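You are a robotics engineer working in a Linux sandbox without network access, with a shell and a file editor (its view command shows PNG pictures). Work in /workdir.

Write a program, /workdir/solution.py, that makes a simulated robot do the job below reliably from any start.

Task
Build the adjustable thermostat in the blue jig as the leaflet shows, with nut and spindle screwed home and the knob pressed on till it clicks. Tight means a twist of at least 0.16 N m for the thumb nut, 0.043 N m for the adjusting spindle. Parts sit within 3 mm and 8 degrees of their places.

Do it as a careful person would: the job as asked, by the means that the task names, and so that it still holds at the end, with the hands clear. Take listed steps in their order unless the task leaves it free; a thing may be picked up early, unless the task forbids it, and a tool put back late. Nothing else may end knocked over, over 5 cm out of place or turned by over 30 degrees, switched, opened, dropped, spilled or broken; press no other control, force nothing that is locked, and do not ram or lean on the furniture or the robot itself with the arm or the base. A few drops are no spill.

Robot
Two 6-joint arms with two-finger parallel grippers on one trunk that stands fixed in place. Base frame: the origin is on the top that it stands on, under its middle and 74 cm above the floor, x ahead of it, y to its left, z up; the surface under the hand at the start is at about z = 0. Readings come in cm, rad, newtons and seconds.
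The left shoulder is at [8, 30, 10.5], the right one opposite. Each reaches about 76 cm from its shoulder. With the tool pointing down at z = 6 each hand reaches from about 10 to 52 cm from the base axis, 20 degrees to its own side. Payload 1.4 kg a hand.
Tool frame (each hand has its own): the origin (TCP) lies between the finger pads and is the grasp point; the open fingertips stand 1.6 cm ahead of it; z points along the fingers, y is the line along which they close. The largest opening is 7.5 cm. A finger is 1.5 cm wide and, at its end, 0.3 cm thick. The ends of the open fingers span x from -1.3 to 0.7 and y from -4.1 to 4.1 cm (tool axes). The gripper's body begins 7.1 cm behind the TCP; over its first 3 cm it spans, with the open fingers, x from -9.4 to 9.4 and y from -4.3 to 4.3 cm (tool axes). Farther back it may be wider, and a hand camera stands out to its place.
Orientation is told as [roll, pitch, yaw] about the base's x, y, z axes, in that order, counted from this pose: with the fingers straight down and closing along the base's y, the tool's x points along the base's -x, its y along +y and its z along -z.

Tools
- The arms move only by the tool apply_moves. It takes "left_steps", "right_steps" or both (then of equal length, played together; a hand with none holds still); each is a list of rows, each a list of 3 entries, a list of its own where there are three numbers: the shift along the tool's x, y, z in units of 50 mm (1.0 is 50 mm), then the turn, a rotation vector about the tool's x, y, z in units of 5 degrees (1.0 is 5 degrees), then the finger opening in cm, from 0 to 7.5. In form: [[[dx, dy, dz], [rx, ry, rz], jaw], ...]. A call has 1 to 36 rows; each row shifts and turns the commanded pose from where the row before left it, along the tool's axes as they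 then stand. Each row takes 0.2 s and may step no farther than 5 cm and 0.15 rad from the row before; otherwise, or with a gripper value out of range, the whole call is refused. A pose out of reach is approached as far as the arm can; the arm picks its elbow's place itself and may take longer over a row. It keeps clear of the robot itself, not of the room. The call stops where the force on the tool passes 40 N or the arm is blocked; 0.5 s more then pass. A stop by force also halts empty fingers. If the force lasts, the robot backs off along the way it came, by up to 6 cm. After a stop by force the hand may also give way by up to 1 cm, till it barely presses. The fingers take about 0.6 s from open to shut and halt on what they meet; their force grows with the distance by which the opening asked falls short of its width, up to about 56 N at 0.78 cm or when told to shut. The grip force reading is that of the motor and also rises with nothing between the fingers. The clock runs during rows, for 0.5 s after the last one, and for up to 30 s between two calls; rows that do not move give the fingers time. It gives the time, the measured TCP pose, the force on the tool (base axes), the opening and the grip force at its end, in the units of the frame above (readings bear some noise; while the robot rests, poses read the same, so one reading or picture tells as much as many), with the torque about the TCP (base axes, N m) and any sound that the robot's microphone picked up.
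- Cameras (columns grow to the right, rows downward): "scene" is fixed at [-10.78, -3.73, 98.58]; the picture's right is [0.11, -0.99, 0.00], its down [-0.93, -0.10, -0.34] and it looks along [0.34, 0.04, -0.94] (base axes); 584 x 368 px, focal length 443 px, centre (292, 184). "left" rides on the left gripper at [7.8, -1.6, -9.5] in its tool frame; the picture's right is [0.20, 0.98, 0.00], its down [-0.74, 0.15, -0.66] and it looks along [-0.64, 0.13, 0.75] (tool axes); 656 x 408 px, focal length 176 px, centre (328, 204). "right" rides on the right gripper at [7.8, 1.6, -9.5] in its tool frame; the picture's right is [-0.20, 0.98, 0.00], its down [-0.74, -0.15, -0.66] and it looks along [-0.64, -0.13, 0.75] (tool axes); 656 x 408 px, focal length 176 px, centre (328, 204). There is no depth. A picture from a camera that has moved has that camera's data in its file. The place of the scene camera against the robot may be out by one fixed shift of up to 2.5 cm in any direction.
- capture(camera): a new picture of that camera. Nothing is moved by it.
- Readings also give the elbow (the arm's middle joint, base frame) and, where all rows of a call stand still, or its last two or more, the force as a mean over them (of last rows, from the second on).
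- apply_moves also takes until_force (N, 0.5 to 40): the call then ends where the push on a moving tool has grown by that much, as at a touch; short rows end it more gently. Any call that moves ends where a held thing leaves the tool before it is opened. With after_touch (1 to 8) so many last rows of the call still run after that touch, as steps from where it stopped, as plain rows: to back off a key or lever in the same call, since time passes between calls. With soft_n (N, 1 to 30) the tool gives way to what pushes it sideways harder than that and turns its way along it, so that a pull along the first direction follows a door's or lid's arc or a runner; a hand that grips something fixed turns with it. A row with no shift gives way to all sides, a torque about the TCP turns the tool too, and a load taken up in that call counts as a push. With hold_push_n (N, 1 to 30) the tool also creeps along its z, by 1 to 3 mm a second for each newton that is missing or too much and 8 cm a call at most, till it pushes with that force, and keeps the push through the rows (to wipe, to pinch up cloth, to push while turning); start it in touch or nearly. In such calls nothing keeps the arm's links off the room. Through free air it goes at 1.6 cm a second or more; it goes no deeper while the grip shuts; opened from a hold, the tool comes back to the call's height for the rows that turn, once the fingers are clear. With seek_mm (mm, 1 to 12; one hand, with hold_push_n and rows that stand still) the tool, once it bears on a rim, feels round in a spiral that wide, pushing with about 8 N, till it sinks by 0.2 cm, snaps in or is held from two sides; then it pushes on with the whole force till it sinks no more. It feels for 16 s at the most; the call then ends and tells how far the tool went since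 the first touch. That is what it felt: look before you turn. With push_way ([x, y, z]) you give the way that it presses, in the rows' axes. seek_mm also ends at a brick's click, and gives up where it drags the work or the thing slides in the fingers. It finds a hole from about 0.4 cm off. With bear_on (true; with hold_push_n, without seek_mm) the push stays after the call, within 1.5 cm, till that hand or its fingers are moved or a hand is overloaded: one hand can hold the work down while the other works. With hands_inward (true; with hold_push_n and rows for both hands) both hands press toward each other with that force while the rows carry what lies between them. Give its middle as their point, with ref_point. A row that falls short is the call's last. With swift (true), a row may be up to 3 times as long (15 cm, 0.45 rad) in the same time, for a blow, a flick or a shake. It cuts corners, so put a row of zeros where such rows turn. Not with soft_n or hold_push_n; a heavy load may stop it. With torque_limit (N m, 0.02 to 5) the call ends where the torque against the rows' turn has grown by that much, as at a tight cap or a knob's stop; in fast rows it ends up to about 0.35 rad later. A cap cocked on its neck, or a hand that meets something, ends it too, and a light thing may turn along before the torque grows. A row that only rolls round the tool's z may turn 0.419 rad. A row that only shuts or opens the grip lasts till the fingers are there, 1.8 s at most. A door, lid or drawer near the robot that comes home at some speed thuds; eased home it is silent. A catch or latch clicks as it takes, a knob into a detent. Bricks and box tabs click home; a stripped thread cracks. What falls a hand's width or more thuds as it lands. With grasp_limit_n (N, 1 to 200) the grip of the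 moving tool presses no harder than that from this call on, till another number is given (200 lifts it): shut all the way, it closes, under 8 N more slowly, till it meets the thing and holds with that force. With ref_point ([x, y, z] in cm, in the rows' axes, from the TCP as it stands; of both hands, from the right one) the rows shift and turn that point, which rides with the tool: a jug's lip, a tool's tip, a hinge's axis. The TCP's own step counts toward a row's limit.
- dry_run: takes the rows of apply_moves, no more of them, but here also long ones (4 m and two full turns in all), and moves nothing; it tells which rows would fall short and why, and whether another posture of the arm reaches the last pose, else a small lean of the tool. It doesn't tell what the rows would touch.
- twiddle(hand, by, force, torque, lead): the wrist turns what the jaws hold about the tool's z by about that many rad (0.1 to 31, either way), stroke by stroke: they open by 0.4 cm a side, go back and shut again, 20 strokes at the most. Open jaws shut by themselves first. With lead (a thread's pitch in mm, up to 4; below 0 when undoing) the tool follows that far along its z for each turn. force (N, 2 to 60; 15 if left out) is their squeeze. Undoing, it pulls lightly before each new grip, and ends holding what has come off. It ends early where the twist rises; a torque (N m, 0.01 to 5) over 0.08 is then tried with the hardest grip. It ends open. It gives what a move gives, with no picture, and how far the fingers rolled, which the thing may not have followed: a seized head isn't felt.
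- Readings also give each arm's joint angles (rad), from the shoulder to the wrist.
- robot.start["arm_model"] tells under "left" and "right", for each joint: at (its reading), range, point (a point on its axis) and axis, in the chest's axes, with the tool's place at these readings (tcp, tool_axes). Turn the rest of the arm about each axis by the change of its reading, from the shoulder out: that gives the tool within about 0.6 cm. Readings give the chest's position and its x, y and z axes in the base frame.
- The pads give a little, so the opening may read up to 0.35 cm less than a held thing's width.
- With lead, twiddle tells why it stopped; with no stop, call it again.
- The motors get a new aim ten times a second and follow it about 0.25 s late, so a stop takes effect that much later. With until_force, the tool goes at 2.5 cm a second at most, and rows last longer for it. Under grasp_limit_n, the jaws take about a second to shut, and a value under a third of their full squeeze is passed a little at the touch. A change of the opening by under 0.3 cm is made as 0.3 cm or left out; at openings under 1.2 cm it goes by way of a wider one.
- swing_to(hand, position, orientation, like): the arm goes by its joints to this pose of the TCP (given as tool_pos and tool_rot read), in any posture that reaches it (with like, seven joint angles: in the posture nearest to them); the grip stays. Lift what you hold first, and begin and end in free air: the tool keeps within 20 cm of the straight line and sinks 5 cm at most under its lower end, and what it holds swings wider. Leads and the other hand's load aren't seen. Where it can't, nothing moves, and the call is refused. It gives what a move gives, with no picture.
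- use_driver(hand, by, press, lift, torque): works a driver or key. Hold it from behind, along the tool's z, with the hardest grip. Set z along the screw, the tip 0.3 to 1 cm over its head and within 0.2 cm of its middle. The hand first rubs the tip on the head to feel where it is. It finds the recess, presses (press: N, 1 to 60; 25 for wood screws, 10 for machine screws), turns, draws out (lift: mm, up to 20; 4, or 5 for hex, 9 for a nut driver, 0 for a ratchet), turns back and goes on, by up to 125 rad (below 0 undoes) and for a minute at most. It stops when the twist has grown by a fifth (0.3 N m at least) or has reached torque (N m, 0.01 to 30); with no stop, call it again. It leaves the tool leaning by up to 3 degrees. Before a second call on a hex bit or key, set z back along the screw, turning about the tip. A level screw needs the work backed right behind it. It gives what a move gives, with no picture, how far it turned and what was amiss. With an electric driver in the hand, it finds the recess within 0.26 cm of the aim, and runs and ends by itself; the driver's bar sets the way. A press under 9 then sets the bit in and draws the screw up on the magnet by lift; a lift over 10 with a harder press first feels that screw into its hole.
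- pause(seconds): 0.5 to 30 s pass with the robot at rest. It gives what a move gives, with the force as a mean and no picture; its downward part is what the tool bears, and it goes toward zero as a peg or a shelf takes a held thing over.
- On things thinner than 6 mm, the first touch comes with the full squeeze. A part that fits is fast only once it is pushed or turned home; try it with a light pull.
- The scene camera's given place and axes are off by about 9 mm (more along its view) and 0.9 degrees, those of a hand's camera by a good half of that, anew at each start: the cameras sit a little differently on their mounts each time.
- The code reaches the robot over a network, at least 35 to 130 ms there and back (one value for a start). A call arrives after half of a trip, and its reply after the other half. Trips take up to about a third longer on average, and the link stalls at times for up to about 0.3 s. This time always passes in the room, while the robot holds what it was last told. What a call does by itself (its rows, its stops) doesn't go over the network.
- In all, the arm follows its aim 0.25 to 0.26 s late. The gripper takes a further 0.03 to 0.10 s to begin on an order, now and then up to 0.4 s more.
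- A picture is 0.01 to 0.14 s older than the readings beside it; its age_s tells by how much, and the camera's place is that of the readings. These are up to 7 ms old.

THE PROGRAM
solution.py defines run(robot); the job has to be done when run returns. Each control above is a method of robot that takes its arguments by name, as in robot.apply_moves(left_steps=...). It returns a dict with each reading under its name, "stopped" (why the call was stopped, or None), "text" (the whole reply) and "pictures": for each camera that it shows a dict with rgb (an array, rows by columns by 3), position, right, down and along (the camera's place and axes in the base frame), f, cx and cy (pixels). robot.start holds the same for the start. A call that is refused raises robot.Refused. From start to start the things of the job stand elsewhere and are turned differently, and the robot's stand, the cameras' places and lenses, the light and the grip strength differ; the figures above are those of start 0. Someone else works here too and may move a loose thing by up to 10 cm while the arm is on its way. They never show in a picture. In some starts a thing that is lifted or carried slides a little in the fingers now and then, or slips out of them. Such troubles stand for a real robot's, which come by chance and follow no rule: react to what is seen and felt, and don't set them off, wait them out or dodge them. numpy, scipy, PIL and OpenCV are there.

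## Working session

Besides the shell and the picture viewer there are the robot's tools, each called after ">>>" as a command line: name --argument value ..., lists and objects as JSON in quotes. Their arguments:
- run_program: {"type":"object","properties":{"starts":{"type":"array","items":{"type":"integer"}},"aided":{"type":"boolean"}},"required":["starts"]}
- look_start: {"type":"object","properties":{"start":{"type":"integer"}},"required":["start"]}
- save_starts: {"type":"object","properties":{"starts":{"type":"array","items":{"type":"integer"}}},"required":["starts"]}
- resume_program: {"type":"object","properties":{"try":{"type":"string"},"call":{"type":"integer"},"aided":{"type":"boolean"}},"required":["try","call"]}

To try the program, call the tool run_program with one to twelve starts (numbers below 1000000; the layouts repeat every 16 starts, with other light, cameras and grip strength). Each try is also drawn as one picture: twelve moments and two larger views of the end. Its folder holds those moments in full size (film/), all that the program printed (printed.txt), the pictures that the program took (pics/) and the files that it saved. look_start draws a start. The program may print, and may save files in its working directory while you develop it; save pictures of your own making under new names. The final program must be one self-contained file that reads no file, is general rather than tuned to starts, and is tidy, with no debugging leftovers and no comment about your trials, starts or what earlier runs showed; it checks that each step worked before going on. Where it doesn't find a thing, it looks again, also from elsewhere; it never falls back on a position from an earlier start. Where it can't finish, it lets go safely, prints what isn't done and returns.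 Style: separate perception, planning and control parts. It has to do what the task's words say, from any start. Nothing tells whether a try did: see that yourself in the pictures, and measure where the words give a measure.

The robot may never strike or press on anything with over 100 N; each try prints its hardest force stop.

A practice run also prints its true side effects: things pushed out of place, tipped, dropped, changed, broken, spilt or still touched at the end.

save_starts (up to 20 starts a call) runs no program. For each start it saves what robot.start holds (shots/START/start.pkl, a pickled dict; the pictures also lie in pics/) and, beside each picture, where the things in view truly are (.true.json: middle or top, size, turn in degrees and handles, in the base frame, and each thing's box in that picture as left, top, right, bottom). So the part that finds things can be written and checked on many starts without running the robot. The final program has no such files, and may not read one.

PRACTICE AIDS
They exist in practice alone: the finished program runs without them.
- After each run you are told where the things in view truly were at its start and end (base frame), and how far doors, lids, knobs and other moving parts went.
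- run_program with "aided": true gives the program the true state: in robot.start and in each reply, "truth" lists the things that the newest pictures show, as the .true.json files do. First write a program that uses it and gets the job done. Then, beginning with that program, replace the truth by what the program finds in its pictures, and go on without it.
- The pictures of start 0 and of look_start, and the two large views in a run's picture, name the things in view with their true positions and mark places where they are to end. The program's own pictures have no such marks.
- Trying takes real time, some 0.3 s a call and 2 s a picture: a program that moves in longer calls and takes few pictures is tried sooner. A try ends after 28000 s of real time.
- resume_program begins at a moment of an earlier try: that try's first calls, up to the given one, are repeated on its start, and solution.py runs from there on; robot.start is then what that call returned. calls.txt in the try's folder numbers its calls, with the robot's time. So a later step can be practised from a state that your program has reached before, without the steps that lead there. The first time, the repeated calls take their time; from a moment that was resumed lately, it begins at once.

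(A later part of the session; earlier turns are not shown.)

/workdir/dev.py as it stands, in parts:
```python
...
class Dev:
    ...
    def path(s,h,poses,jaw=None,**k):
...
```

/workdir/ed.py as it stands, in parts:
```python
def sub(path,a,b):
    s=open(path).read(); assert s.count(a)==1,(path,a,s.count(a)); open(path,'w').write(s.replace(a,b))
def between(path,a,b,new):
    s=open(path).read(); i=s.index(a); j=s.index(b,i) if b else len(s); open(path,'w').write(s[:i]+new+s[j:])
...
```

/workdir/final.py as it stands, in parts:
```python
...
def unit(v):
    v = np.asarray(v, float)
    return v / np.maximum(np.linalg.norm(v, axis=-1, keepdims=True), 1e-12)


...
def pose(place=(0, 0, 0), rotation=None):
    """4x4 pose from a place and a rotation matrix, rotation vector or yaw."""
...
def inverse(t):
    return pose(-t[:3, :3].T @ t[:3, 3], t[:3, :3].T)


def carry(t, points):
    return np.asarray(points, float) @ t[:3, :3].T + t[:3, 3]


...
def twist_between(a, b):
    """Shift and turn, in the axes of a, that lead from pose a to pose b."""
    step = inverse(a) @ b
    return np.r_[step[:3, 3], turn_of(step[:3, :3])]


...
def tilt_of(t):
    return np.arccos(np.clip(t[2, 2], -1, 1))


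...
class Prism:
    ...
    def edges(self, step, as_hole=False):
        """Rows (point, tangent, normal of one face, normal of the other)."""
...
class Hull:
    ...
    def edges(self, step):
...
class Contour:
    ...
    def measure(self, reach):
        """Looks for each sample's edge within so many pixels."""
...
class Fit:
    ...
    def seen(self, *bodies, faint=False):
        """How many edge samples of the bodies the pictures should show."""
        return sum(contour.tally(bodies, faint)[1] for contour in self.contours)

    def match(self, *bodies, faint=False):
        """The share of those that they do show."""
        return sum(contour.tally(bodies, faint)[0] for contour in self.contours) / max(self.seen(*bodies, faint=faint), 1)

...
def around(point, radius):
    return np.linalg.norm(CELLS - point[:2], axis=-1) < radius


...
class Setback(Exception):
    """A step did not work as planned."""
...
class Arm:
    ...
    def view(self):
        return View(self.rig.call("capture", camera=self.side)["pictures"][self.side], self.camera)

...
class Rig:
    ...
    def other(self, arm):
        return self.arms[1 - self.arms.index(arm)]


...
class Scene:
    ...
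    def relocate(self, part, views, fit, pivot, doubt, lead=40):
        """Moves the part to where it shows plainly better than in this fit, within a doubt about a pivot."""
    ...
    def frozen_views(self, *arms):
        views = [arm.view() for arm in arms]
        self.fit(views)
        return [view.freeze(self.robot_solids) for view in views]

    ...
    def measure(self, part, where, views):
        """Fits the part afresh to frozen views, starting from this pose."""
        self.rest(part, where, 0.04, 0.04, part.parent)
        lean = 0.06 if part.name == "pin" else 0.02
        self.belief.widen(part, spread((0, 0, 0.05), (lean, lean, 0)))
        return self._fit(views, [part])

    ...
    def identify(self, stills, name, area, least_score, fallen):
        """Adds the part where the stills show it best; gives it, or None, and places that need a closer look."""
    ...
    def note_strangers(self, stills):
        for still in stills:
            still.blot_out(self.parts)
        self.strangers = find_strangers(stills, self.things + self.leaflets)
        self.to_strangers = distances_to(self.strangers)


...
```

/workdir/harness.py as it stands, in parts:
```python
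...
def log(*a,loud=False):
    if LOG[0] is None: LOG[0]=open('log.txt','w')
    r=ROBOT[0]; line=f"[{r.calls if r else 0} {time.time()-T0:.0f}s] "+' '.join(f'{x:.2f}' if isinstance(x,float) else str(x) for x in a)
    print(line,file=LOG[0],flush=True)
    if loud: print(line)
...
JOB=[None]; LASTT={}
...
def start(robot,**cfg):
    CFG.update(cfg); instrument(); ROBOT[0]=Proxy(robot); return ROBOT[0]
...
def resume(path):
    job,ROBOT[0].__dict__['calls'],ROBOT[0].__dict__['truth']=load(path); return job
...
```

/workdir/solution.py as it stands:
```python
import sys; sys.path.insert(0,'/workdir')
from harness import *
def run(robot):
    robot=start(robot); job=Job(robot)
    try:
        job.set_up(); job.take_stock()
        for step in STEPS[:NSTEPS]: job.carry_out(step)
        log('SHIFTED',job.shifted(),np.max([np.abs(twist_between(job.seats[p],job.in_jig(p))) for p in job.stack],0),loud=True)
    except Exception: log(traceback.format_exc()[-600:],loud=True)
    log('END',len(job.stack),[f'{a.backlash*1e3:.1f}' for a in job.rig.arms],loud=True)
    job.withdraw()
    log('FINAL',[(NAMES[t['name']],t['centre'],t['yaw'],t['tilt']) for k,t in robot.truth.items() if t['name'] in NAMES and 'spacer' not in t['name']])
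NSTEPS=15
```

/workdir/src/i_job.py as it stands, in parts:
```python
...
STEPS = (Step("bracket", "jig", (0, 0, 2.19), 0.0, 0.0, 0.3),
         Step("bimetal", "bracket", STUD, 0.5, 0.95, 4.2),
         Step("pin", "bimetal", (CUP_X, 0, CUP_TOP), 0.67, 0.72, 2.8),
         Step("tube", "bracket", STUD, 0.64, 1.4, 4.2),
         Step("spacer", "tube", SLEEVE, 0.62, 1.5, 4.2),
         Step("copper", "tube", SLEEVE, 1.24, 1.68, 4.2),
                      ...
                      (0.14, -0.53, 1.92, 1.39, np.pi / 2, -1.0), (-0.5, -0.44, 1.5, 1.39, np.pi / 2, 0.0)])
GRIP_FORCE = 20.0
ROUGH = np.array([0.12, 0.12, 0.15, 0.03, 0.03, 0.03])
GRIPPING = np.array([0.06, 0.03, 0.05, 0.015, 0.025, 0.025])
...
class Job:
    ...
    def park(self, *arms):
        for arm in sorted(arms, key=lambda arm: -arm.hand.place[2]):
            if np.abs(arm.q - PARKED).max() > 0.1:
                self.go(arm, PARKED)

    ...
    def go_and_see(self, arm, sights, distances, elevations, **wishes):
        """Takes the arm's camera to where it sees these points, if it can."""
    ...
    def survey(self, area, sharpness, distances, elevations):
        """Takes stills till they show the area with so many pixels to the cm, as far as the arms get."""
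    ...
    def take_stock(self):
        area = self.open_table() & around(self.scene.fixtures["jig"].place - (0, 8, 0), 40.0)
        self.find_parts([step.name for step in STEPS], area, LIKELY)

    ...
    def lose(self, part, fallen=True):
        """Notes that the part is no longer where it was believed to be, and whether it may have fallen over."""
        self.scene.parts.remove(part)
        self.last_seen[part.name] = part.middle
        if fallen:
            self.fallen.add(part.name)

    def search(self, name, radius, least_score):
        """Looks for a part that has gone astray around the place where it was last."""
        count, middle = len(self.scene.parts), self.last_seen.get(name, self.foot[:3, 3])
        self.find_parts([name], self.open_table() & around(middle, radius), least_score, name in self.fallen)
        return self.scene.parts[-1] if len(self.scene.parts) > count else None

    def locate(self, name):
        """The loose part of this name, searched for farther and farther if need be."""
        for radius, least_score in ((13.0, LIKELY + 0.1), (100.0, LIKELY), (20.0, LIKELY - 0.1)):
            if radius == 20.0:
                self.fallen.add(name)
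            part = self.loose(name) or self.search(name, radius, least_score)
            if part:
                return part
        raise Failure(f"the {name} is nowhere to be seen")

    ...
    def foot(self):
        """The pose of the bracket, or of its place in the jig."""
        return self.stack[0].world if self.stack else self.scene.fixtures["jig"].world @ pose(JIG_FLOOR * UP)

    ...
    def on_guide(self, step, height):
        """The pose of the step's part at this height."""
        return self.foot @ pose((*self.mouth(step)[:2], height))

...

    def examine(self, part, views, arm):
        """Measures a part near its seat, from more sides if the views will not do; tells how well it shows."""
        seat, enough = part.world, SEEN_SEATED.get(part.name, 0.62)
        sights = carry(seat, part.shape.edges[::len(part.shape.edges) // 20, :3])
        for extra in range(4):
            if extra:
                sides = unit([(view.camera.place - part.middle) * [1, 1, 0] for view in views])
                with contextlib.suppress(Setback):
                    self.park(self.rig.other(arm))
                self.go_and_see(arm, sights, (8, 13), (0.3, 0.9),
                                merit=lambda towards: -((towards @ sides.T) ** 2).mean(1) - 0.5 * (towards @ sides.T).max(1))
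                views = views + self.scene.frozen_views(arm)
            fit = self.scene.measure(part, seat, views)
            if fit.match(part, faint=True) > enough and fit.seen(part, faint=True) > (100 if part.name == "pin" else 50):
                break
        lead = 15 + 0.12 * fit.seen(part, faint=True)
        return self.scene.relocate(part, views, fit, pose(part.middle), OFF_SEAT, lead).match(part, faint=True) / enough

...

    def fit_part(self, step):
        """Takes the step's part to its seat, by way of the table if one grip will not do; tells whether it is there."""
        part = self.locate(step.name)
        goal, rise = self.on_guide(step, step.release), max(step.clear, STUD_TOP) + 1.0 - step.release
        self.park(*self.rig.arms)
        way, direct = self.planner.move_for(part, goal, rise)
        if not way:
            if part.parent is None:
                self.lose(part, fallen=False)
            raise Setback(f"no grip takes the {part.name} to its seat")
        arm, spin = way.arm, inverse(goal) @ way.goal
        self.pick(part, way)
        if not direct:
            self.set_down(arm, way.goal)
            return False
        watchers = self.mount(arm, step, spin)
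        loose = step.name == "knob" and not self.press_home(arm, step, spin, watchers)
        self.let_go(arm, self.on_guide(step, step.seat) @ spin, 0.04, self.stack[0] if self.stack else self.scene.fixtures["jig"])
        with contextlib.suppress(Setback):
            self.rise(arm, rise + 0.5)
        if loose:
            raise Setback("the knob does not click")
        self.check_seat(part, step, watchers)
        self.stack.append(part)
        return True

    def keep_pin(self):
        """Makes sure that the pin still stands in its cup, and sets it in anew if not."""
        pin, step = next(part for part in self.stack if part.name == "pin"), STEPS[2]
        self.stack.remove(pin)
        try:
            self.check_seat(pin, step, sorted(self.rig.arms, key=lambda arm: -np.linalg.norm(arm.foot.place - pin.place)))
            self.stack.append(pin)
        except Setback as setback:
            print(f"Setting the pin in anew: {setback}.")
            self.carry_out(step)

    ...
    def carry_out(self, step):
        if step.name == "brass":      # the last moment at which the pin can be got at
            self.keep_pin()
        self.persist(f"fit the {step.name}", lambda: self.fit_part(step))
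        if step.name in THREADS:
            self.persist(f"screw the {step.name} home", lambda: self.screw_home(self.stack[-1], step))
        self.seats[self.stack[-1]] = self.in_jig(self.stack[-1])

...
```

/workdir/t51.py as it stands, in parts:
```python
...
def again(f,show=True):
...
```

```bash
cd /workdir && cp -r src old/src_2320 && cat ed.py && cat > e_tmp.py <<'EOF'
from ed import *
between(I,'''        for tries_left in (2, 1, 0):
            results = [(name''','''    def take_stock(self):''','''        visits = np.zeros(area.shape)
        for tries_left in range(5, -1, -1):
            results = [(name, *self.scene.identify(stills, name, area, least_score, fallen))
                       for name in sorted(names, key=BY_SIZE.index)]
            if not self.stack and len(names) > 1:
                self.scene.note_strangers(stills)
            names, doubtful = [], []
            for name, part, doubts in results:
                spots = [around(carry(where, SHAPES[name].middle), 2.0) for where in doubts]
                spots = [spot for spot in spots if visits[spot].mean() < 1.2]
                for spot in spots * bool(tries_left):
                    stills += self.survey(spot, 8.0, (13, 18), (0.75, 1.15))
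                    visits += spot
                if spots:
                    names.append(name)
                    doubtful += [part] if part else []
            for part in doubtful:
                self.scene.parts.remove(part)
                self.last_seen.setdefault(part.name, part.middle)

''')
EOF
grep -n "def between" -A8 ed.py
```

```text
def sub(path,a,b):
    s=open(path).read(); assert s.count(a)==1,(path,a,s.count(a)); open(path,'w').write(s.replace(a,b))
def between(path,a,b,new):
    s=open(path).read(); i=s.index(a); j=s.index(b,i) if b else len(s); open(path,'w').write(s[:i]+new+s[j:])
A,B,C,D,E_,F,G,H,I=('src/'+n+'.py' for n in 'a_geometry b_models c_fit d_find e_kinematics f_arm g_scene h_plan i_job'.split())
3:def between(path,a,b,new):
4-    s=open(path).read(); i=s.index(a); j=s.index(b,i) if b else len(s); open(path,'w').write(s[:i]+new+s[j:])
5-A,B,C,D,E_,F,G,H,I=('src/'+n+'.py' for n in 'a_geometry b_models c_fit d_find e_kinematics f_arm g_scene h_plan i_job'.split())
```

```bash
cd /workdir && grep -v "route\|objection\|settle\|look[0-9]" runs/034_start44/log.txt | cut -c1-220 | sed -n '120,200p'; for r in runs/033_* runs/034_*; do echo $r $(grep IDENT $r/log.txt | awk '{print $4}' | sort | uniq -c | awk '$1>1 && !($2=="spacer" && $1==3){printf "%s:%s ",$2,$1}'); done
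```

```text
[1052 952s] viewpoint right 1.2s [ 6.5 -7.5  1. ] [ 7.85 -4.04 11.03]
[1054 958s] IDENT pin 35 3.4s ['0.74', '0.74', '0.73'] 2 None
[1056 960s] viewpoint right 1.6s [ 26.68 -37.5    1.  ] [-6.86  1.38 11.16]
[1061 966s] viewpoint right 0.6s [ 6.18 -8.94  1.  ] [ 5.57 -6.31 10.69]
[1064 973s] IDENT pin 37 2.6s ['0.99', '0.87', '0.78'] 1 [ 32.54 -36.86   0.  ] -0/0 T[4.4, -5.6, 0.2] -85/90 z[-0.1, 0.5]
[1067 979s] transfer pin [ 32.54 -36.86   0.  ] 0.9s 0 0 None
[1067 979s] RECOVER no grip takes the pin to its seat T[22.5, 6.2, 2.8] -90/0 z[2.4, 3.1]
[1067 979s] CHECKPOINT r1067 call 1067
[1069 980s] viewpoint right 1.2s [ 32.24 -34.9    1.  ] [-10.51   6.4   17.48]
[1075 989s] viewpoint right 1.5s [ 31.8  -46.38   1.  ] [ 9.05  3.39 15.38]
[1079 997s] IDENT pin 2 0.6s ['1.00', '0.86', '0.83'] 2 None
[1081 998s] viewpoint right 1.4s [ 26.4  -37.26   1.  ] [-4.1   5.05 11.72]
[1087 1005s] viewpoint right 0.6s [ 32.75 -37.     1.  ] [-2.87  6.07 11.46]
[1089 1009s] IDENT pin 4 1.6s ['0.88', '0.72', '0.70'] 2 None
[1091 1010s] viewpoint right 1.2s [ 26.62 -37.     1.  ] [-5.22  2.6  11.68]
[1095 1013s] viewpoint right 0.6s [ 32.32 -37.     1.  ] [-7.4   4.63 11.53]
[1097 1017s] IDENT pin 6 1.7s ['0.82', '0.76', '0.70'] 2 None
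[1102 1022s] viewpoint left 0.7s [32.24 40.08  1.  ] [-3.08 -4.3  21.34]
[1107 1027s] viewpoint left 0.6s [23.24 16.07  1.  ] [ 0.13 10.93 16.69]
[1113 1035s] viewpoint left 0.7s [37.84 23.05  1.  ] [-10.46   4.67  20.15]
[1118 1044s] viewpoint left 0.9s [42.8  52.79  1.  ] [ -4.04 -11.1   18.73]
[1124 1051s] viewpoint left 0.7s [ 3.54 42.67  1.  ] [-4.    8.74 15.69]
[1130 1057s] viewpoint left 0.8s [21.86 -2.11  1.  ] [-10.36   6.77  18.48]
[1136 1066s] viewpoint left 0.6s [20.59 29.34  1.  ] [-3.66 -5.56 19.89]
[1142 1072s] viewpoint left 1.7s [ 0.43 18.31  1.  ] [-3.12 -0.72 18.22]
[1155 1087s] viewpoint left 5.1s [7.45 1.53 1.  ] None
[1160 1090s] viewpoint left 3.1s [7.45 1.53 1.  ] [ 7.8   1.54 24.98]
[1166 1100s] viewpoint left 0.5s [48.21 59.5   1.  ] [-0.41  9.26 15.49]
[1172 1107s] viewpoint left 0.7s [37.56 -5.89  1.  ] [-7.67  1.76 21.52]
[1178 1116s] viewpoint left 0.6s [19.11 60.08  1.  ] [ 3.94 -1.6  18.39]
[1184 1123s] viewpoint left 0.8s [ 5.63 34.63  1.  ] [-10.85  -6.94  20.47]
[1190 1131s] viewpoint left 0.3s [ 4.5  27.15  1.  ] [-7.79 -3.85 21.6 ]
[1194 1133s] viewpoint left 0.8s [22.61  5.55  1.  ] [-7.    0.14 19.  ]
[1200 1141s] viewpoint left 0.7s [ 1.5  -1.53  1.  ] [ 8.82 -0.43 24.22]
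[1207 1147s] viewpoint left 2.3s [ 4.65 34.23  1.  ] [10.02  3.64 20.26]
[1216 1158s] viewpoint right 0.4s [ 17.24 -54.42   1.  ] [ 1.3  10.62 17.38]
[1221 1162s] viewpoint right 0.5s [ 13.22 -70.6    1.  ] [ 1.4   6.46 21.39]
[1225 1165s] viewpoint right 0.5s [ 30.24 -36.42   1.  ] [-7.84  2.04 19.53]
[1230 1170s] viewpoint right 0.9s [ 32.45 -68.92   1.  ] [ 5.72  9.04 17.28]
[1235 1173s] viewpoint right 0.7s [  4.34 -39.79   1.  ] [-12.11   2.79  17.65]
[1241 1181s] viewpoint right 0.7s [ 37.62 -50.01   1.  ] [-1.02  6.46 20.18]
[1247 1187s] viewpoint right 0.7s [ 31.82 -25.86   1.  ] [-2.25  6.3  18.64]
[1253 1192s] viewpoint right 1.2s [  2.58 -21.61   1.  ] [-4.08  0.94 21.04]
[1258 1198s] viewpoint right 0.8s [22.87  4.78  1.  ] [-9.13  2.14 16.29]
[1264 1204s] viewpoint right 0.7s [  3.16 -63.68   1.  ] [-5.12  8.19 16.24]
[1270 1211s] viewpoint right 0.5s [ 50.5  -33.31   1.  ] [-12.31   1.32  18.17]
[1275 1216s] viewpoint right 0.4s [ 10.75 -30.48   1.  ] [10.32  1.54 21.14]
[1280 1220s] viewpoint right 0.5s [ 26.38 -17.63   1.  ] [-5.19  5.53 17.53]
[1285 1225s] viewpoint right 0.5s [ 1.54 -0.26  1.  ] [  6.02 -10.92  20.99]
[1293 1233s] viewpoint left 0.4s [22.92  5.09  1.  ] [-5.81  9.29 18.12]
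[1296 1240s] IDENT pin 32 3.4s ['0.99', '0.95', '0.91'] 3 [ 6.53 -7.35  0.  ] -0/0 T[4.4, -5.6, 0.2] -85/90 z[-0.1, 0.5]
[1301 1245s] viewpoint right 0.6s [ 6.54 -7.44  1.  ] [ 0.8  -5.35 11.96]
[1306 1251s] viewpoint right 0.9s [ 6.12 -9.73  1.  ] [ 2.83 -7.2  11.77]
[1310 1254s] viewpoint right 0.6s [ 5.28 -7.84  1.  ] [-4.41 -4.23 11.59]
[1312 1260s] IDENT pin 35 4.1s ['0.92', '0.81', '0.77'] 2 None
[1314 1262s] viewpoint right 1.5s [ 6.12 -9.73  1.  ] [-5.42 -2.36 11.66]
[1318 1264s] viewpoint right 0.6s [ 5.78 -5.7   1.  ] [-4.94 -3.61 12.  ]
[1320 1270s] IDENT pin 37 3.2s ['0.85', '0.82', '0.77'] 2 None
[1326 1276s] viewpoint right 0.5s [ 29.74 -33.92   1.  ] [-6.23 -4.25 19.38]
[1331 1281s] viewpoint right 0.8s [ 30.19 -48.49   1.  ] [-11.34   1.73  17.62]
[1337 1287s] viewpoint right 0.9s [ 17.59 -39.78   1.  ] [-5.41 -0.61 17.93]
[1342 1292s] viewpoint right 0.8s [ 38.03 -22.25   1.  ] [-6.3   6.1  16.83]
[1348 1299s] viewpoint right 0.5s [ 40.26 -51.3    1.  ] [-5.88  3.43 17.15]
[1353 1303s] viewpoint right 0.5s [ 31.21 -18.59   1.  ] [-6.25  1.09 17.47]
[1356 1309s] IDENT pin 6 0.6s ['1.16', '1.16', '1.05'] 3 [ 26.94 -36.01   0.2 ] -152/91 T[4.4, -5.6, 0.2] -85/90 z[-0.1, 0.5]
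[1358 1310s] viewpoint right 0.8s [ 27.46 -35.62   1.  ] [-5.99  3.52 11.7 ]
[1362 1313s] viewpoint right 0.7s [ 27.38 -35.58   1.  ] [-6.03 -0.39 11.53]
[1366 1316s] viewpoint right 0.6s [ 37.75 -35.96   1.  ] [-5.77  1.98 11.99]
[1368 1320s] IDENT pin 9 2.5s ['0.93', '0.86', '0.85'] 2 None
[1370 1322s] viewpoint right 2.0s [ 22.85 -43.44   1.  ] [-5.85  2.96 12.87]
[1377 1332s] viewpoint right 0.5s [ 19.82 -42.7    1.  ] [ 3.39 -5.96 11.5 ]
[1380 1339s] IDENT pin 11 3.6s ['0.86', '0.85', '0.83'] 2 None
[1380 1339s] e 534, in persist
    if action():
       ~~~~~~^^
  File "/workdir/src/i_job.py", line 545, in <lambda>
    self.persist(f"fit the {step.name}", lambda: self.fit_part(step))
                                                 ~~~~~~~~~~~~~^^^^^^
  File "/workdir/harness.py", line 63, in g
    t=time.time(); r=f(self,*a,**k)
                     ~^^^^^^^^^^^^^
runs/033_start33 spindle:2 tube:2
runs/033_start34
runs/033_start35
runs/033_start39 washer:4
runs/034_start36
runs/034_start37
runs/034_start38
runs/034_start40 pin:2 ring:3
runs/034_start41 bracket:2
runs/034_start42 bimetal:4 bracket:2 spindle:2 tube:2 washer:4
runs/034_start43
runs/034_start44 pin:17
runs/034_start45 knob:3
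runs/034_start46 knob:2
runs/034_start47 bracket:2 spacer:4
runs/034_start48 spacer:4 spindle:6 tube:2
```

```bash
cd /workdir && cat > e_tmp.py <<'EOF'
from ed import *
between(I,'''        for tries_left in (2, 1, 0):
            results = [(name''','''    def take_stock(self):''','''        visits = np.zeros(area.shape)
        for tries_left in range(5, -1, -1):
            results = [(name, *self.scene.identify(stills, name, area, least_score, fallen))
                       for name in sorted(names, key=BY_SIZE.index)]
            if not self.stack and len(names) > 1:
                self.scene.note_strangers(stills)
            names, unsure = [], []
            for name, part, doubts in results:
                spots = [around(carry(where, SHAPES[name].middle), 2.0) for where in doubts]
                spots = [spot for spot in spots if visits[spot].sum() < 1.2 * spot.sum()]
                names, unsure = names + [name] * bool(spots), unsure + [part] * bool(spots)
                for spot in spots if tries_left else ():
                    stills += self.survey(spot, 8.0, (13, 18), (0.75, 1.15))
                    visits += spot
            for part in filter(None, unsure):
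                self.scene.parts.remove(part)
                self.last_seen.setdefault(part.name, part.middle)

''')
sub(I,'''        for radius, least_score in ((13.0, LIKELY + 0.1), (100.0, LIKELY), (20.0, LIKELY - 0.1)):
            if radius == 20.0:
                self.fallen.add(name)
''','''        for radius, least_score, fallen in SEARCHES:
            if fallen:
                self.fallen.add(name)
''')
sub(I,'''GRIP_FORCE = 20.0
''','''# The searches for a part gone astray: how far around, the score that will do, and whether it may have fallen over.
SEARCHES = ((13.0, LIKELY + 0.1, False), (100.0, LIKELY, False), (100.0, LIKELY, True), (20.0, LIKELY - 0.1, True))
GRIP_FORCE = 20.0
''')
between(I,'''    def examine(self, part, views, arm):''','''    def fit_part(self, step):''','''    def examine(self, part, seat, views, arm, least_extra):
        """Measures a part near its seat, from more sides if the views will not do; tells how well it shows."""
        enough = SEEN_SEATED.get(part.name, 0.62)
        sights = carry(seat, part.shape.edges[::len(part.shape.edges) // 20, :3])
        for extra in range(4):
            if extra:
                sides = unit([(view.camera.place - part.middle) * [1, 1, 0] for view in views])
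                with contextlib.suppress(Setback):
                    self.park(self.rig.other(arm))
                self.go_and_see(arm, sights, (8, 13), (0.3, 0.9),
                                merit=lambda towards: -((towards @ sides.T) ** 2).mean(1) - 0.5 * (towards @ sides.T).max(1))
                views = views + self.scene.frozen_views(arm)
            fit = self.scene.measure(part, seat, views)
            plain = fit.match(part, faint=True) > enough and fit.seen(part, faint=True) > (100 if part.name == "pin" else 50)
            if plain and extra >= least_extra:
                break
        lead = 15 + 0.12 * fit.seen(part, faint=True)
        return self.scene.relocate(part, views, fit, pose(part.middle), OFF_SEAT, lead).match(part, faint=True) / enough

    def is_askew(self, part, step):
        miss = twist_between(self.on_guide(step, step.seat), part.world)
        yaw = 0.0 if part.name in (*ROUND, "tube") else miss[5] / (0.055 if part.name == "bimetal" else 0.09)
        return np.abs([*miss[:3] / 0.27, tilt_of(inverse(self.foot) @ part.world) / 0.11, yaw]).max() > 1

    def check_seat(self, part, step, watchers=None):
        """Makes sure that the part sits in its place, looking closer if it seems not to; if not, it counts as loose again."""
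        watchers = watchers or sorted(self.rig.arms, key=lambda arm: -np.linalg.norm(arm.foot.place - part.place))
        for seat, least_extra in ((part.world, 0), (self.on_guide(step, step.seat), 3)):
            shown = self.examine(part, seat, self.scene.frozen_views(*watchers), watchers[-1], least_extra)
            if shown < 0.9:
                self.lose(part)
                if self.search(part.name, 13.0, LIKELY + 0.1):
                    raise Setback(f"the {part.name} has not stayed on its seat")
                if shown < 0.7:
                    raise Setback(f"the {part.name} is not to be seen on its seat")
                self.scene.parts.append(part)
            if not self.is_askew(part, step):
                self.stack.append(part)
                return
        raise Setback(f"the {part.name} sits askew")

''')
sub(I,'''        if not way:
            if part.parent is None:
                self.lose(part, fallen=False)
            raise Setback(f"no grip takes the {part.name} to its seat")
''','''        if not way and part.parent and step.name != "knob":
            self.check_seat(part, step)
            return True
        if not way:
            self.lose(part, fallen=False)
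            raise Setback(f"no grip takes the {part.name} to its seat")
''')
sub(I,'''        self.check_seat(part, step, watchers)
        self.stack.append(part)
        return True
''','''        self.check_seat(part, step, watchers)
        return True
''')
sub(I,'''            self.check_seat(pin, step, sorted(self.rig.arms, key=lambda arm: -np.linalg.norm(arm.foot.place - pin.place)))
            self.stack.append(pin)
''','''            self.check_seat(pin, step)
''')
EOF
./py e_tmp.py; grep -v "route\|objection\|settle" runs/034_start46/log.txt | cut -c1-220 | grep -n "EXAMINE tube" -B8 -A12 | head -50; grep CHECKPOINT runs/034_start46/log.txt | head -6
```

```text
205-[1370 1145s]   look111 tube=0.73/130 jig=0.96/545 HELD[6 2 0|1/2 y1] l[-0.0 0.1 0.0|-1 -0 -1] r[0.0 0.0 -0.0|-0 -0 -0] part [-0.0 -0.1 0.0|-1 1 1] sig [0.1 0.2 0.2|13 9 13]
206-[1376 1152s]   look112 tube=0.75/130 jig=0.96/535 HELD[6 3 0|1/3 y2] l[0.2 -0.0 0.3|-0 -1 0] r[0.0 0.0 0.0|-0 0 0] part [0.0 -0.1 0.0|1 2 2] sig [0.1 0.3 0.2|15 10 15]
207-[1382 1160s]   look113 tube=0.72/128 jig=0.96/533 HELD[5 3 0|1/4 y1] l[-0.2 -0.1 0.3|-0 -1 0] r[-0.0 0.0 -0.0|0 0 0] part [0.0 -0.0 -0.1|-0 0 3] sig [0.2 0.3 0.2|17 11 17]
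208-[1388 1167s]   look114 tube=0.67/126 jig=0.97/550 HELD[6 3 0|1/3 y2] l[-0.4 -0.2 -0.1|1 1 0] r[-0.0 0.0 -0.0|-0 -0 0] part [-0.0 -0.1 -0.1|-3 -0 1] sig [0.2 0.3 0.3|18 12 18]
209-[1392 1172s]   look115 tube=0.70/98 jig=0.96/539 HELD[5 3 -0|1/3 y2] l[0.0 -0.3 -0.1|-0 1 -0] r[0.0 -0.0 0.0|0 0 0] part [-0.0 -0.0 -0.1|-2 -1 2] sig [0.2 0.3 0.3|18 11 19]
210-[1392 1172s] LOWER tube True 0.02
211-[1399 1178s]   look116 tube=0.67/110 jig=0.95/540 l[0.2 0.3 0.9|-1 -3 2] r[0.1 0.0 -0.0|-0 0 -0] part [-0.0 -0.0 0.3|-1 -2 12] sig [0.2 0.3 0.3|18 15 31]
212-[1399 1178s] RELOCATE tube 2 0.63 -> 0.72/127 [0.1 0.4 3.5|77 29 -115] HELD[5 4 -3|0/5 y7]
213:[1399 1178s] EXAMINE tube 0.63/108x2 1.16 [-0.4 0.1 3.9|41 82 1477] tilt 4.8 T[27.5, 3.0, 3.6] 2/0 z[2.6, 4.6]
214-[1399 1178s] RECOVER the tube sits askew T[27.5, 3.0, 3.6] 2/0 z[2.6, 4.6]
215-[1399 1178s] CHECKPOINT r1399 call 1399
216-[1414 1192s] transfer tube [26.96  2.71  2.9 ] 0.7s 0 0 None
217-[1414 1192s] RECOVER no grip takes the tube to its seat T[27.5, 3.0, 3.6] 2/0 z[2.6, 4.6]
218-[1414 1192s] CHECKPOINT r1414 call 1414
219-[1414 1193s] transfer tube [26.96  2.71  2.9 ] 0.8s 0 0 None
220-[1414 1193s] RECOVER no grip takes the tube to its seat T[27.5, 3.0, 3.6] 2/0 z[2.6, 4.6]
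221-[1414 1193s] CHECKPOINT r1414 call 1414
222-[1414 1193s] transfer tube [26.96  2.71  2.9 ] 0.6s 0 0 None
223-[1414 1193s] RECOVER no grip takes the tube to its seat T[27.5, 3.0, 3.6] 2/0 z[2.6, 4.6]
224-[1414 1193s] CHECKPOINT r1414 call 1414
225-[1414 1194s] transfer tube [26.96  2.71  2.9 ] 0.7s 0 0 None
[223 411s] CHECKPOINT 0 call 223
[432 553s] CHECKPOINT 1 call 432
[911 739s] CHECKPOINT 2 call 911
[1036 866s] CHECKPOINT 3 call 1036
[1399 1178s] CHECKPOINT r1399 call 1399
[1414 1192s] CHECKPOINT r1414 call 1414
```

```bash
cd /workdir && cat > e_tmp.py <<'EOF'
from ed import *
sub(I,'''        if not way:
            self.lose(part, fallen=False)
''','''        if not way:
            if part.parent is None:
                self.lose(part, fallen=False)
''')
EOF
./py e_tmp.py; cat > sol_res.py <<'EOF'
import sys; sys.path.insert(0,'/workdir')
from harness import *
def run(robot):
    robot=start(robot); job=resume(CK); JOB[0]=job
    try:
        for step in STEPS[len(job.stack):LAST]: job.carry_out(step)
    except Exception: log(traceback.format_exc()[-600:],loud=True)
    log('END',len(job.stack),loud=True)
EOF
(cat sol_res.py; echo "CK='/workdir/runs/034_start46/ck_r1399.pkl'; LAST=4") > solution.py; sed -n '1397,1401p' runs/034_start46/calls.txt | cut -c1-200
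```

```text
1397 1067.8 s apply_moves
1398 1068.0 s capture
1399 1068.1 s capture
1400 1069.8 s apply_moves
1401 1070.9 s apply_moves
```

>>> resume_program --try "034_start46" --call 1399 --aided true

```text
start 46: the program ran to its end; ended at 1103 s after 22 calls; force stops 0; side effects: none; picture: runs/035_start46/film.png
truly, at the start (base frame, cm): thermostat bracket middle [39.3, -5.3, 2.1], turned 77.0 degrees; bimetal strip middle [24.3, 20.3, 1.8], turned -91.0 degrees; ceramic push pin middle [27.2, -35.7, 0.7], turned 1.0 degrees; ceramic spacer middle [25.5, -14.6, 2.7], turned -90.0 degrees; copper contact blade middle [29.7, 20.6, 1.6], turned -89.0 degrees; ceramic spacer middle [35.3, -21.4, 1.9], turned -100.0 degrees; brass contact blade middle [33.7, 21.1, 1.4], turned -93.0 degrees; ceramic spacer middle [31.1, -18.5, 1.9], turned -89.0 degrees; steel bridge middle [38.0, 21.3, 1.8], turned -96.0 degrees; washer middle [36.1, -15.4, 1.7], turned -107.0 degrees; red stop ring middle [30.3, -23.4, 2.6], turned -90.0 degrees; thumb nut middle [17.1, -14.2, 0.6], turned 88.0 degrees; adjusting spindle middle [41.7, -20.1, 0.9], turned 5.0 degrees; black knob middle [32.4, 3.0, 0.9], turned -165.0 degrees; stiff-lead thermostat middle [37.6, -41.2, 4.7], turned -84.0 degrees; stiff-lead thermostat middle [31.4, -41.1, 4.7], turned -77.0 degrees
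truly, at the end (base frame, cm): thermostat bracket middle [27.5, 1.0, 4.0], turned -90.0 degrees; bimetal strip middle [27.5, 1.2, 2.8], turned -91.0 degrees; square ceramic tube middle [27.5, 3.0, 3.6], turned 2.0 degrees; ceramic spacer middle [25.5, -14.6, 2.7], turned -90.0 degrees; copper contact blade middle [29.7, 20.6, 1.6], turned -89.0 degrees; ceramic spacer middle [35.3, -21.4, 1.9], turned -100.0 degrees; brass contact blade middle [33.7, 21.1, 1.4], turned -93.0 degrees; ceramic spacer middle [31.1, -18.5, 1.9], turned -89.0 degrees; steel bridge middle [38.0, 21.3, 1.8], turned -96.0 degrees; red stop ring middle [30.3, -23.4, 2.6], turned -90.0 degrees; thumb nut middle [17.1, -14.2, 0.6], turned 88.0 degrees; adjusting spindle middle [41.7, -20.1, 0.9], turned 5.0 degrees; black knob middle [32.4, 3.0, 0.9], turned -165.0 degrees; stiff-lead thermostat middle [31.4, -41.1, 4.7], turned -77.0 degrees; stiff-lead thermostat middle [37.6, -47.3, 4.7], turned -103.0 degrees; stiff-lead thermostat middle [31.4, -47.4, 4.7], turned -97.0 degrees
[1421 572s] END 4
```

```bash
cd /workdir; ls runs | tail -3; grep -v "route\|objection\|settle" runs/035_start46/log.txt | cut -c1-220 | tail -20; diff old/src_2320/i_job.py src/i_job.py | head -150
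```

```text
034_start47
034_start48
035_start46
[1405 557s] transfer tube [26.96  2.71  2.9 ] 0.5s 0 0 None
[1407 558s]   look1  l[0.0 0.0 0.0|0 0 0] r[0.0 0.0 0.0|0 0 0]
[1409 559s] viewpoint left 0.5s [26.96  2.63  3.75] [-5.55  1.78  5.69]
[1412 563s]   look2 tube=0.43/200 jig=0.77/226 l[-0.5 -1.4 -1.0|1 -3 3] part [-0.5 -0.2 -0.2|-21 10 70] sig [0.3 0.1 0.3|8 14 15]
[1414 563s] viewpoint left 0.6s [26.96  2.63  3.75] [-6.42 -0.9   5.64]
[1416 565s]   look3 tube=0.46/157 jig=0.95/347 l[-0.7 -0.2 -1.5|-6 -7 5] part [0.1 0.1 -0.1|-1 1 5] sig [0.2 0.1 0.2|6 10 12]
[1418 566s] viewpoint left 0.7s [26.96  2.63  3.75] [-6.17 -1.93  8.02]
[1421 571s]   look4 tube=0.32/184 jig=0.95/237 l[-3.4 -0.7 0.5|-2 -7 0] part [0.0 -0.0 -0.0|-1 -0 1] sig [0.1 0.1 0.1|5 8 9]
[1421 572s] RELOCATE tube 5 0.52 -> 0.79/525 [0.8 -0.5 -1.5|-39 -46 19] HELD[5 4 0|0/0 y1]
[1421 572s] EXAMINE tube 0.52/540x5 1.27 [0.2 0.2 0.4|2 -5 1594] tilt 0.3 T[27.5, 3.0, 3.6] 2/0 z[2.6, 4.6]
[1421 572s] DONE tube T[27.5, 3.0, 3.6] 2/0 z[2.6, 4.6] T[27.5, 1.0, 4.0] -90/0 z[1.9, 6.1]
[1421 572s] CHECKPOINT 4 call 1421
[1421 572s] END 4
39a40,41
> # The searches for a part gone astray: how far around, the score that will do, and whether it may have fallen over.
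> SEARCHES = ((13.0, LIKELY + 0.1, False), (100.0, LIKELY, False), (100.0, LIKELY, True), (20.0, LIKELY - 0.1, True))
173c175,176
<         for tries_left in (2, 1, 0):
---
>         visits = np.zeros(area.shape)
>         for tries_left in range(5, -1, -1):
178,183c181,189
<             doubtful = [result for result in results if result[2] and tries_left]
<             for name, _, doubts in doubtful:
<                 for where in doubts:
<                     stills += self.survey(around(carry(where, SHAPES[name].middle), 2.0), 8.0, (13, 18), (0.75, 1.15))
<             names = [name for name, _, _ in doubtful]
<             for part in filter(None, (part for _, part, _ in doubtful)):
---
>             names, unsure = [], []
>             for name, part, doubts in results:
>                 spots = [around(carry(where, SHAPES[name].middle), 2.0) for where in doubts]
>                 spots = [spot for spot in spots if visits[spot].sum() < 1.2 * spot.sum()]
>                 names, unsure = names + [name] * bool(spots), unsure + [part] * bool(spots)
>                 for spot in spots if tries_left else ():
>                     stills += self.survey(spot, 8.0, (13, 18), (0.75, 1.15))
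>                     visits += spot
>             for part in filter(None, unsure):
184a191
>                 self.last_seen.setdefault(part.name, part.middle)
208,209c215,216
<         for radius, least_score in ((13.0, LIKELY + 0.1), (100.0, LIKELY), (20.0, LIKELY - 0.1)):
<             if radius == 20.0:
---
>         for radius, least_score, fallen in SEARCHES:
>             if fallen:
441c448
<     def examine(self, part, views, arm):
---
>     def examine(self, part, seat, views, arm, least_extra):
443c450
<         seat, enough = part.world, SEEN_SEATED.get(part.name, 0.62)
---
>         enough = SEEN_SEATED.get(part.name, 0.62)
454c461,462
<             if fit.match(part, faint=True) > enough and fit.seen(part, faint=True) > (100 if part.name == "pin" else 50):
---
>             plain = fit.match(part, faint=True) > enough and fit.seen(part, faint=True) > (100 if part.name == "pin" else 50)
>             if plain and extra >= least_extra:
459,468c467
<     def check_seat(self, part, step, watchers):
<         """Makes sure that the part sits in its place; if not, it counts as loose again."""
<         shown = self.examine(part, self.scene.frozen_views(*watchers), watchers[-1])
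<         if shown < 0.9:
<             self.lose(part)
<             if self.search(part.name, 13.0, LIKELY + 0.1):
<                 raise Setback(f"the {part.name} has not stayed on its seat")
<             if shown < 0.7:
<                 raise Setback(f"the {part.name} is not to be seen on its seat")
<             self.scene.parts.append(part)
---
>     def is_askew(self, part, step):
471,472c470,487
<         if np.abs([*miss[:3] / 0.27, tilt_of(inverse(self.foot) @ part.world) / 0.11, yaw]).max() > 1:
<             raise Setback(f"the {part.name} sits askew")
---
>         return np.abs([*miss[:3] / 0.27, tilt_of(inverse(self.foot) @ part.world) / 0.11, yaw]).max() > 1
> 
>     def check_seat(self, part, step, watchers=None):
>         """Makes sure that the part sits in its place, looking closer if it seems not to; if not, it counts as loose again."""
>         watchers = watchers or sorted(self.rig.arms, key=lambda arm: -np.linalg.norm(arm.foot.place - part.place))
>         for seat, least_extra in ((part.world, 0), (self.on_guide(step, step.seat), 3)):
>             shown = self.examine(part, seat, self.scene.frozen_views(*watchers), watchers[-1], least_extra)
>             if shown < 0.9:
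>                 self.lose(part)
>                 if self.search(part.name, 13.0, LIKELY + 0.1):
>                     raise Setback(f"the {part.name} has not stayed on its seat")
>                 if shown < 0.7:
>                     raise Setback(f"the {part.name} is not to be seen on its seat")
>                 self.scene.parts.append(part)
>             if not self.is_askew(part, step):
>                 self.stack.append(part)
>                 return
>         raise Setback(f"the {part.name} sits askew")
479a495,497
>         if not way and part.parent and step.name != "knob":
>             self.check_seat(part, step)
>             return True
497d514
<         self.stack.append(part)
505,506c522
<             self.check_seat(pin, step, sorted(self.rig.arms, key=lambda arm: -np.linalg.norm(arm.foot.place - pin.place)))
<             self.stack.append(pin)
---
>             self.check_seat(pin, step)
```

```bash
cd /workdir && grep -v "route\|objection" runs/034_start37/log.txt | cut -c1-200 | awk '/PICKED brass/{p=1} p{print; n++} n>62{exit}'
```

```text
[2031 1335s] PICKED brass left 1.74 T[34.3, 20.8, 4.2] -93/1 z[3.9, 4.4]
[2035 1338s] viewpoint right 0.5s [26.4   2.77  4.78] [  6.11 -20.05   4.29]
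[2039 1345s]   look135 brass=0.73/389 jig=0.86/445 HELD[11 -0 1|2/1 y0] l[-1.3 -0.9 0.2|-1 -0 1] r[-1.1 -0.4 -1.2|1 -4 -3] part [-0.1 0.0 0.2|16 -3 -0] sig [0.2 0.1 0.2|18 5 2]
[2045 1350s]   settle True 6 [-1.1 0.3 -17.4|-14 3 6] -> [-0.0 0.1 -0.9|5 3 -5]
[2047 1352s]   look136 brass=0.64/385 jig=0.86/448 HELD[11 0 0|3/0 y0] l[0.5 0.9 0.1|-3 0 -2] r[-0.0 -0.0 -0.0|-2 -0 0] part [0.0 0.0 -0.0|-3 -0 1] sig [0.1 0.1 0.2|16 4 2]
[2049 1354s] RELOCATE brass 2 0.66 -> 0.74/388 [-1.4 0.6 2.3|17 34 -22] HELD[10 -1 -2|3/2 y2]
[2049 1354s]   look137 brass=0.74/388 jig=0.86/448 HELD[10 -1 -2|3/2 y2] l[0.0 0.0 -0.0|0 -0 -0] r[-0.0 -0.0 0.0|-0 0 0] part [-1.4 0.6 2.2|14 31 -20] sig [0.3 0.3 0.3|15 15 15]
[2053 1358s]   settle True 4 [1.8 -1.5 -8.0|-9 -28 13] -> [-0.4 -0.3 0.6|3 -5 -7]
[2055 1360s]   look138 brass=0.71/394 jig=0.88/464 HELD[10 -2 -1|4/0 y2] l[-0.3 -0.1 0.1|1 0 -0] r[-0.1 -0.0 0.0|0 -0 0] part [-0.1 -0.1 -0.2|1 -1 -5] sig [0.2 0.1 0.2|14 6 3]
[2058 1364s]   settle True 3 [-0.7 -0.1 -8.1|2 -4 -2] -> [-0.1 -0.1 0.4|5 -9 3]
[2060 1365s]   look139 brass=0.69/381 jig=0.91/449 HELD[10 -2 -1|4/1 y2] l[-0.2 0.1 0.1|-1 -2 -0] r[0.0 -0.0 -0.0|0 -0 0] part [-0.0 0.0 -0.0|-1 2 1] sig [0.1 0.1 0.2|13 5 2]
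[2068 1384s]   settle False 8 [-0.3 -0.3 -6.0|5 -9 1] -> [0.4 -0.1 -0.1|15 -21 10]
[2070 1386s] RELOCATE brass 2 0.54 -> 0.74/355 [0.9 0.2 -1.1|-71 36 7] HELD[9 -1 0|4/6 y1]
[2070 1386s]   look140 brass=0.74/355 jig=0.89/445 HELD[9 -1 0|4/6 y1] l[-0.0 -0.2 -0.1|1 1 1] r[0.3 -0.1 -0.0|0 1 1] part [1.0 0.3 -1.1|-71 35 7] sig [0.3 0.3 0.3|15 15 15]
[2074 1393s]   settle True 4 [-0.6 -0.2 1.0|87 -58 3] -> [-0.1 0.2 0.2|28 -17 -5]
[2076 1395s]   look141 brass=0.72/358 jig=0.90/450 HELD[10 -1 -0|0/2 y2] l[-0.3 -0.0 -0.3|2 1 0] r[0.1 0.0 -0.0|0 -0 -0] part [-0.1 -0.1 -0.1|-1 -2 -4] sig [0.2 0.1 0.2|13 8 3]
[2076 1395s] MOVED tube [27.5  3.1  3.6 91.   0. ] -> [27.4  3.1  3.6 89.   0. ]
[2076 1395s] MOVED copper [ 27.4   2.7   3.4 -89.    0. ] -> [ 27.4   2.9   3.4 -89.    0. ]
[2080 1406s]   settle False 4 [-0.3 0.3 -5.9|31 -15 -1] -> [0.3 -0.2 -2.8|33 -26 -9]
[2082 1408s] RELOCATE brass 2 0.46 -> 0.67/323 [0.3 -0.0 0.8|25 166 22] HELD[9 -0 0|10/11 y1]
[2082 1408s]   look142 brass=0.67/323 jig=0.90/437 HELD[9 -0 0|10/11 y1] l[-0.3 -0.2 -0.0|0 0 1] r[0.0 -0.0 0.0|-0 0 0] part [0.3 0.1 0.8|24 167 10] sig [0.3 0.3 0.3|15 15 15]
[2082 1408s] LOWER brass False 0.36
[2084 1415s]   settle True 2 [-0.4 -0.2 5.7|8 -193 -15] -> [-0.0 -0.0 -0.7|-11 -2 4]
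[2086 1416s]   look143 brass=0.70/348 jig=0.92/462 HELD[10 -1 1|1/1 y1] l[0.2 0.4 0.0|1 -1 -0] r[-0.0 -0.0 0.0|0 -0 -0] part [-0.1 0.1 0.1|-2 -15 1] sig [0.2 0.1 0.2|13 6 3]
[2086 1416s] MOVED tube [27.4  3.1  3.6 89.   0. ] -> [27.4  3.1  3.6 91.   0. ]
[2088 1419s]   look144 brass=0.73/346 jig=0.92/469 HELD[10 -1 0|1/1 y1] l[-0.0 -0.0 0.0|-0 0 -0] r[-0.0 -0.0 -0.0|-0 0 0] part [-0.1 0.0 0.1|-5 -10 0] sig [0.2 0.1 0.2|15 6 3]
[2094 1428s]   settle True 6 [0.1 -0.6 -4.2|-2 27 28] -> [-0.2 -0.2 -0.0|8 22 2]
[2096 1429s]   look145 brass=0.72/345 jig=0.90/459 HELD[10 -1 0|1/1 y1] l[-0.5 -0.5 0.0|-2 -1 2] r[-0.1 -0.1 0.0|-0 -0 1] part [-0.0 -0.0 0.1|2 3 -0] sig [0.2 0.1 0.2|14 4 2]
[2098 1431s]   settle True 2 [-0.6 0.2 -0.2|4 20 2] -> [-0.1 0.0 -0.4|1 17 -9]
[2100 1433s]   look146 brass=0.74/345 jig=0.89/464 HELD[9 -1 0|1/1 y1] l[0.2 0.1 0.2|-0 1 -1] r[0.0 -0.1 0.0|-0 0 0] part [-0.0 0.0 0.0|1 1 -0] sig [0.2 0.1 0.1|12 4 2]
[2104 1442s]   settle False 4 [0.1 -0.1 -6.1|-1 16 -10] -> [-0.3 -0.7 -2.2|4 9 -15]
[2106 1446s] RELOCATE brass 2 0.47 -> 0.73/298 [0.6 -0.1 0.9|-3 160 31] HELD[10 -0 0|10/9 y0]
[2106 1446s]   look147 brass=0.73/298 jig=0.90/471 HELD[10 -0 0|10/9 y0] l[-0.2 -0.2 -0.2|0 -0 0] r[-0.0 0.0 -0.0|-0 0 -0] part [0.5 -0.3 0.8|-2 166 10] sig [0.3 0.3 0.3|15 15 15]
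[2106 1446s] LOWER brass False 0.33
[2111 1456s]   settle True 5 [-0.9 -0.2 5.9|9 -160 -27] -> [-0.0 0.2 -0.9|-5 3 -5]
[2113 1457s]   look148 brass=0.82/320 jig=0.87/482 HELD[10 -0 0|1/0 y-1] l[0.2 0.9 -0.2|1 -0 -2] r[0.0 0.1 -0.0|0 -0 -1] part [-0.0 -0.4 0.1|4 0 11] sig [0.2 0.1 0.1|12 5 3]
[2113 1457s] MOVED tube [27.4  3.1  3.6 91.   0. ] -> [27.4  3.1  3.6 93.   0. ]
[2115 1459s]   look149 brass=0.80/320 jig=0.86/485 HELD[10 -0 0|1/1 y-1] l[0.0 -0.0 0.0|-0 -0 0] r[-0.0 -0.0 -0.0|0 -0 0] part [-0.1 -0.0 0.1|5 1 1] sig [0.2 0.1 0.2|15 5 3]
[2122 1466s]   settle True 7 [0.2 -0.1 -4.5|-15 7 -64] -> [0.0 0.1 0.5|-13 3 -5]
[2124 1467s]   look150 brass=0.78/308 jig=0.89/450 HELD[10 -1 0|1/1 y-0] l[-0.2 -0.2 0.0|0 0 0] r[0.0 -0.0 -0.0|0 -0 -0] part [0.0 0.0 -0.0|2 0 -1] sig [0.2 0.1 0.1|13 4 2]
[2128 1494s]   settle False 4 [-0.3 0.3 -5.4|-15 2 -4] -> [-0.1 -0.3 -2.3|-13 -4 9]
[2130 1497s] RELOCATE brass 2 0.43 -> 0.77/265 [0.5 -0.1 0.5|-33 139 12] HELD[10 0 1|9/9 y0]
[2130 1498s]   look151 brass=0.77/265 jig=0.86/457 HELD[10 0 1|9/9 y0] l[-0.1 -0.0 -0.1|-2 -0 1] r[0.0 -0.0 0.0|0 -0 0] part [0.4 0.0 0.4|-32 143 -8] sig [0.3 0.3 0.3|15 15 15]
[2130 1498s] LOWER brass False 0.30
[2136 1515s]   settle True 6 [-0.7 -0.2 6.3|17 -151 13] -> [-0.2 0.2 0.5|3 -6 6]
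[2138 1516s]   look152 brass=0.80/298 jig=0.85/478 HELD[10 -0 -0|2/1 y0] l[-0.2 0.1 0.1|-0 -1 -1] r[-0.0 0.0 -0.1|0 1 1] part [-0.1 -0.0 0.1|4 4 9] sig [0.2 0.1 0.1|12 5 4]
[2138 1516s] MOVED tube [27.4  3.1  3.6 93.   0. ] -> [27.5  3.1  3.6 89.   0. ]
[2140 1519s]   look153 brass=0.80/295 jig=0.85/474 HELD[10 -0 -0|2/1 y-0] l[0.0 0.0 -0.0|0 0 -0] r[-0.0 -0.0 0.0|-0 0 0] part [-0.2 -0.0 0.1|8 3 2] sig [0.3 0.1 0.1|14 5 4]
[2144 1524s]   settle True 4 [0.3 0.4 -3.1|-10 -8 18] -> [-0.2 -0.1 0.4|1 -10 1]
[2146 1526s]   look154 brass=0.72/286 jig=0.86/471 HELD[10 -0 -0|2/1 y0] l[-0.5 -0.3 -0.1|-0 1 1] r[-0.1 -0.1 -0.0|0 -0 0] part [-0.1 -0.0 0.0|2 2 -0] sig [0.2 0.1 0.1|12 4 3]
[2146 1526s] MOVED tube [27.5  3.1  3.6 89.   0. ] -> [27.5  3.2  3.6 91.   0. ]
[2147 1527s]   settle True 1 [-0.5 0.2 0.0|-3 -11 2] -> [-0.0 -0.1 0.0|-4 -13 -4]
[2149 1528s]   look155 brass=0.74/287 jig=0.83/468 HELD[10 -0 -0|2/1 y-0] l[0.1 0.1 0.1|1 0 0] r[0.0 0.0 0.0|-0 0 -0] part [-0.1 -0.0 0.0|2 1 0] sig [0.2 0.1 0.1|11 3 2]
[2153 1556s]   settle False 4 [0.0 -0.1 -5.8|-6 -15 -4] -> [-0.1 0.0 -2.6|-5 -19 14]
[2155 1561s] RELOCATE brass 2 0.56 -> 0.76/250 [-0.8 -0.1 0.9|1 98 6] HELD[10 -2 -0|7/7 y-0]
[2155 1561s]   look156 brass=0.76/250 jig=0.86/461 HELD[10 -2 -0|7/7 y-0] l[-0.3 0.2 -0.1|-1 -0 -1] r[-0.0 -0.0 -0.0|-0 0 -0] part [-0.8 0.1 0.9|2 102 -3] sig [0.3 0.3 0.3|15 15 15]
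[2155 1561s] LOWER brass False 0.38
[2160 1581s]   settle True 5 [0.4 -0.3 5.4|-8 -122 15] -> [0.1 0.0 -0.4|3 3 5]
[2162 1584s]   look157 brass=0.80/282 jig=0.86/465 HELD[10 -1 -0|0/1 y-0] l[-0.3 -0.2 -0.0|0 -2 -0] r[-0.0 0.0 -0.0|-0 0 0] part [0.1 -0.1 -0.0|3 -8 5] sig [0.2 0.1 0.1|12 4 4]
[2164 1588s]   look158 brass=0.81/276 jig=0.85/463 HELD[10 -1 -0|0/1 y-0] l[0.0 0.0 -0.0|0 -0 -0] r[-0.0 -0.0 0.0|0 -0 -0] part [0.2 -0.0 0.0|2 1 0] sig [0.3 0.1 0.1|13 4 4]
[2172 1597s]   settle True 8 [-1.5 0.5 -4.0|-2 11 0] -> [0.1 -0.2 0.5|-1 -5 -2]
[2174 1599s]   look159 brass=0.80/272 jig=0.84/465 HELD[10 -0 0|1/1 y-0] l[0.1 0.6 -0.4|-1 0 -1] r[0.0 -0.0 0.0|0 -0 -0] part [0.1 0.1 -0.0|3 1 -1] sig [0.3 0.1 0.1|11 4 3]
[2179 1604s]   settle True 5 [0.2 -0.8 0.3|-5 -6 -3] -> [0.1 0.0 -0.1|1 -3 -10]
```

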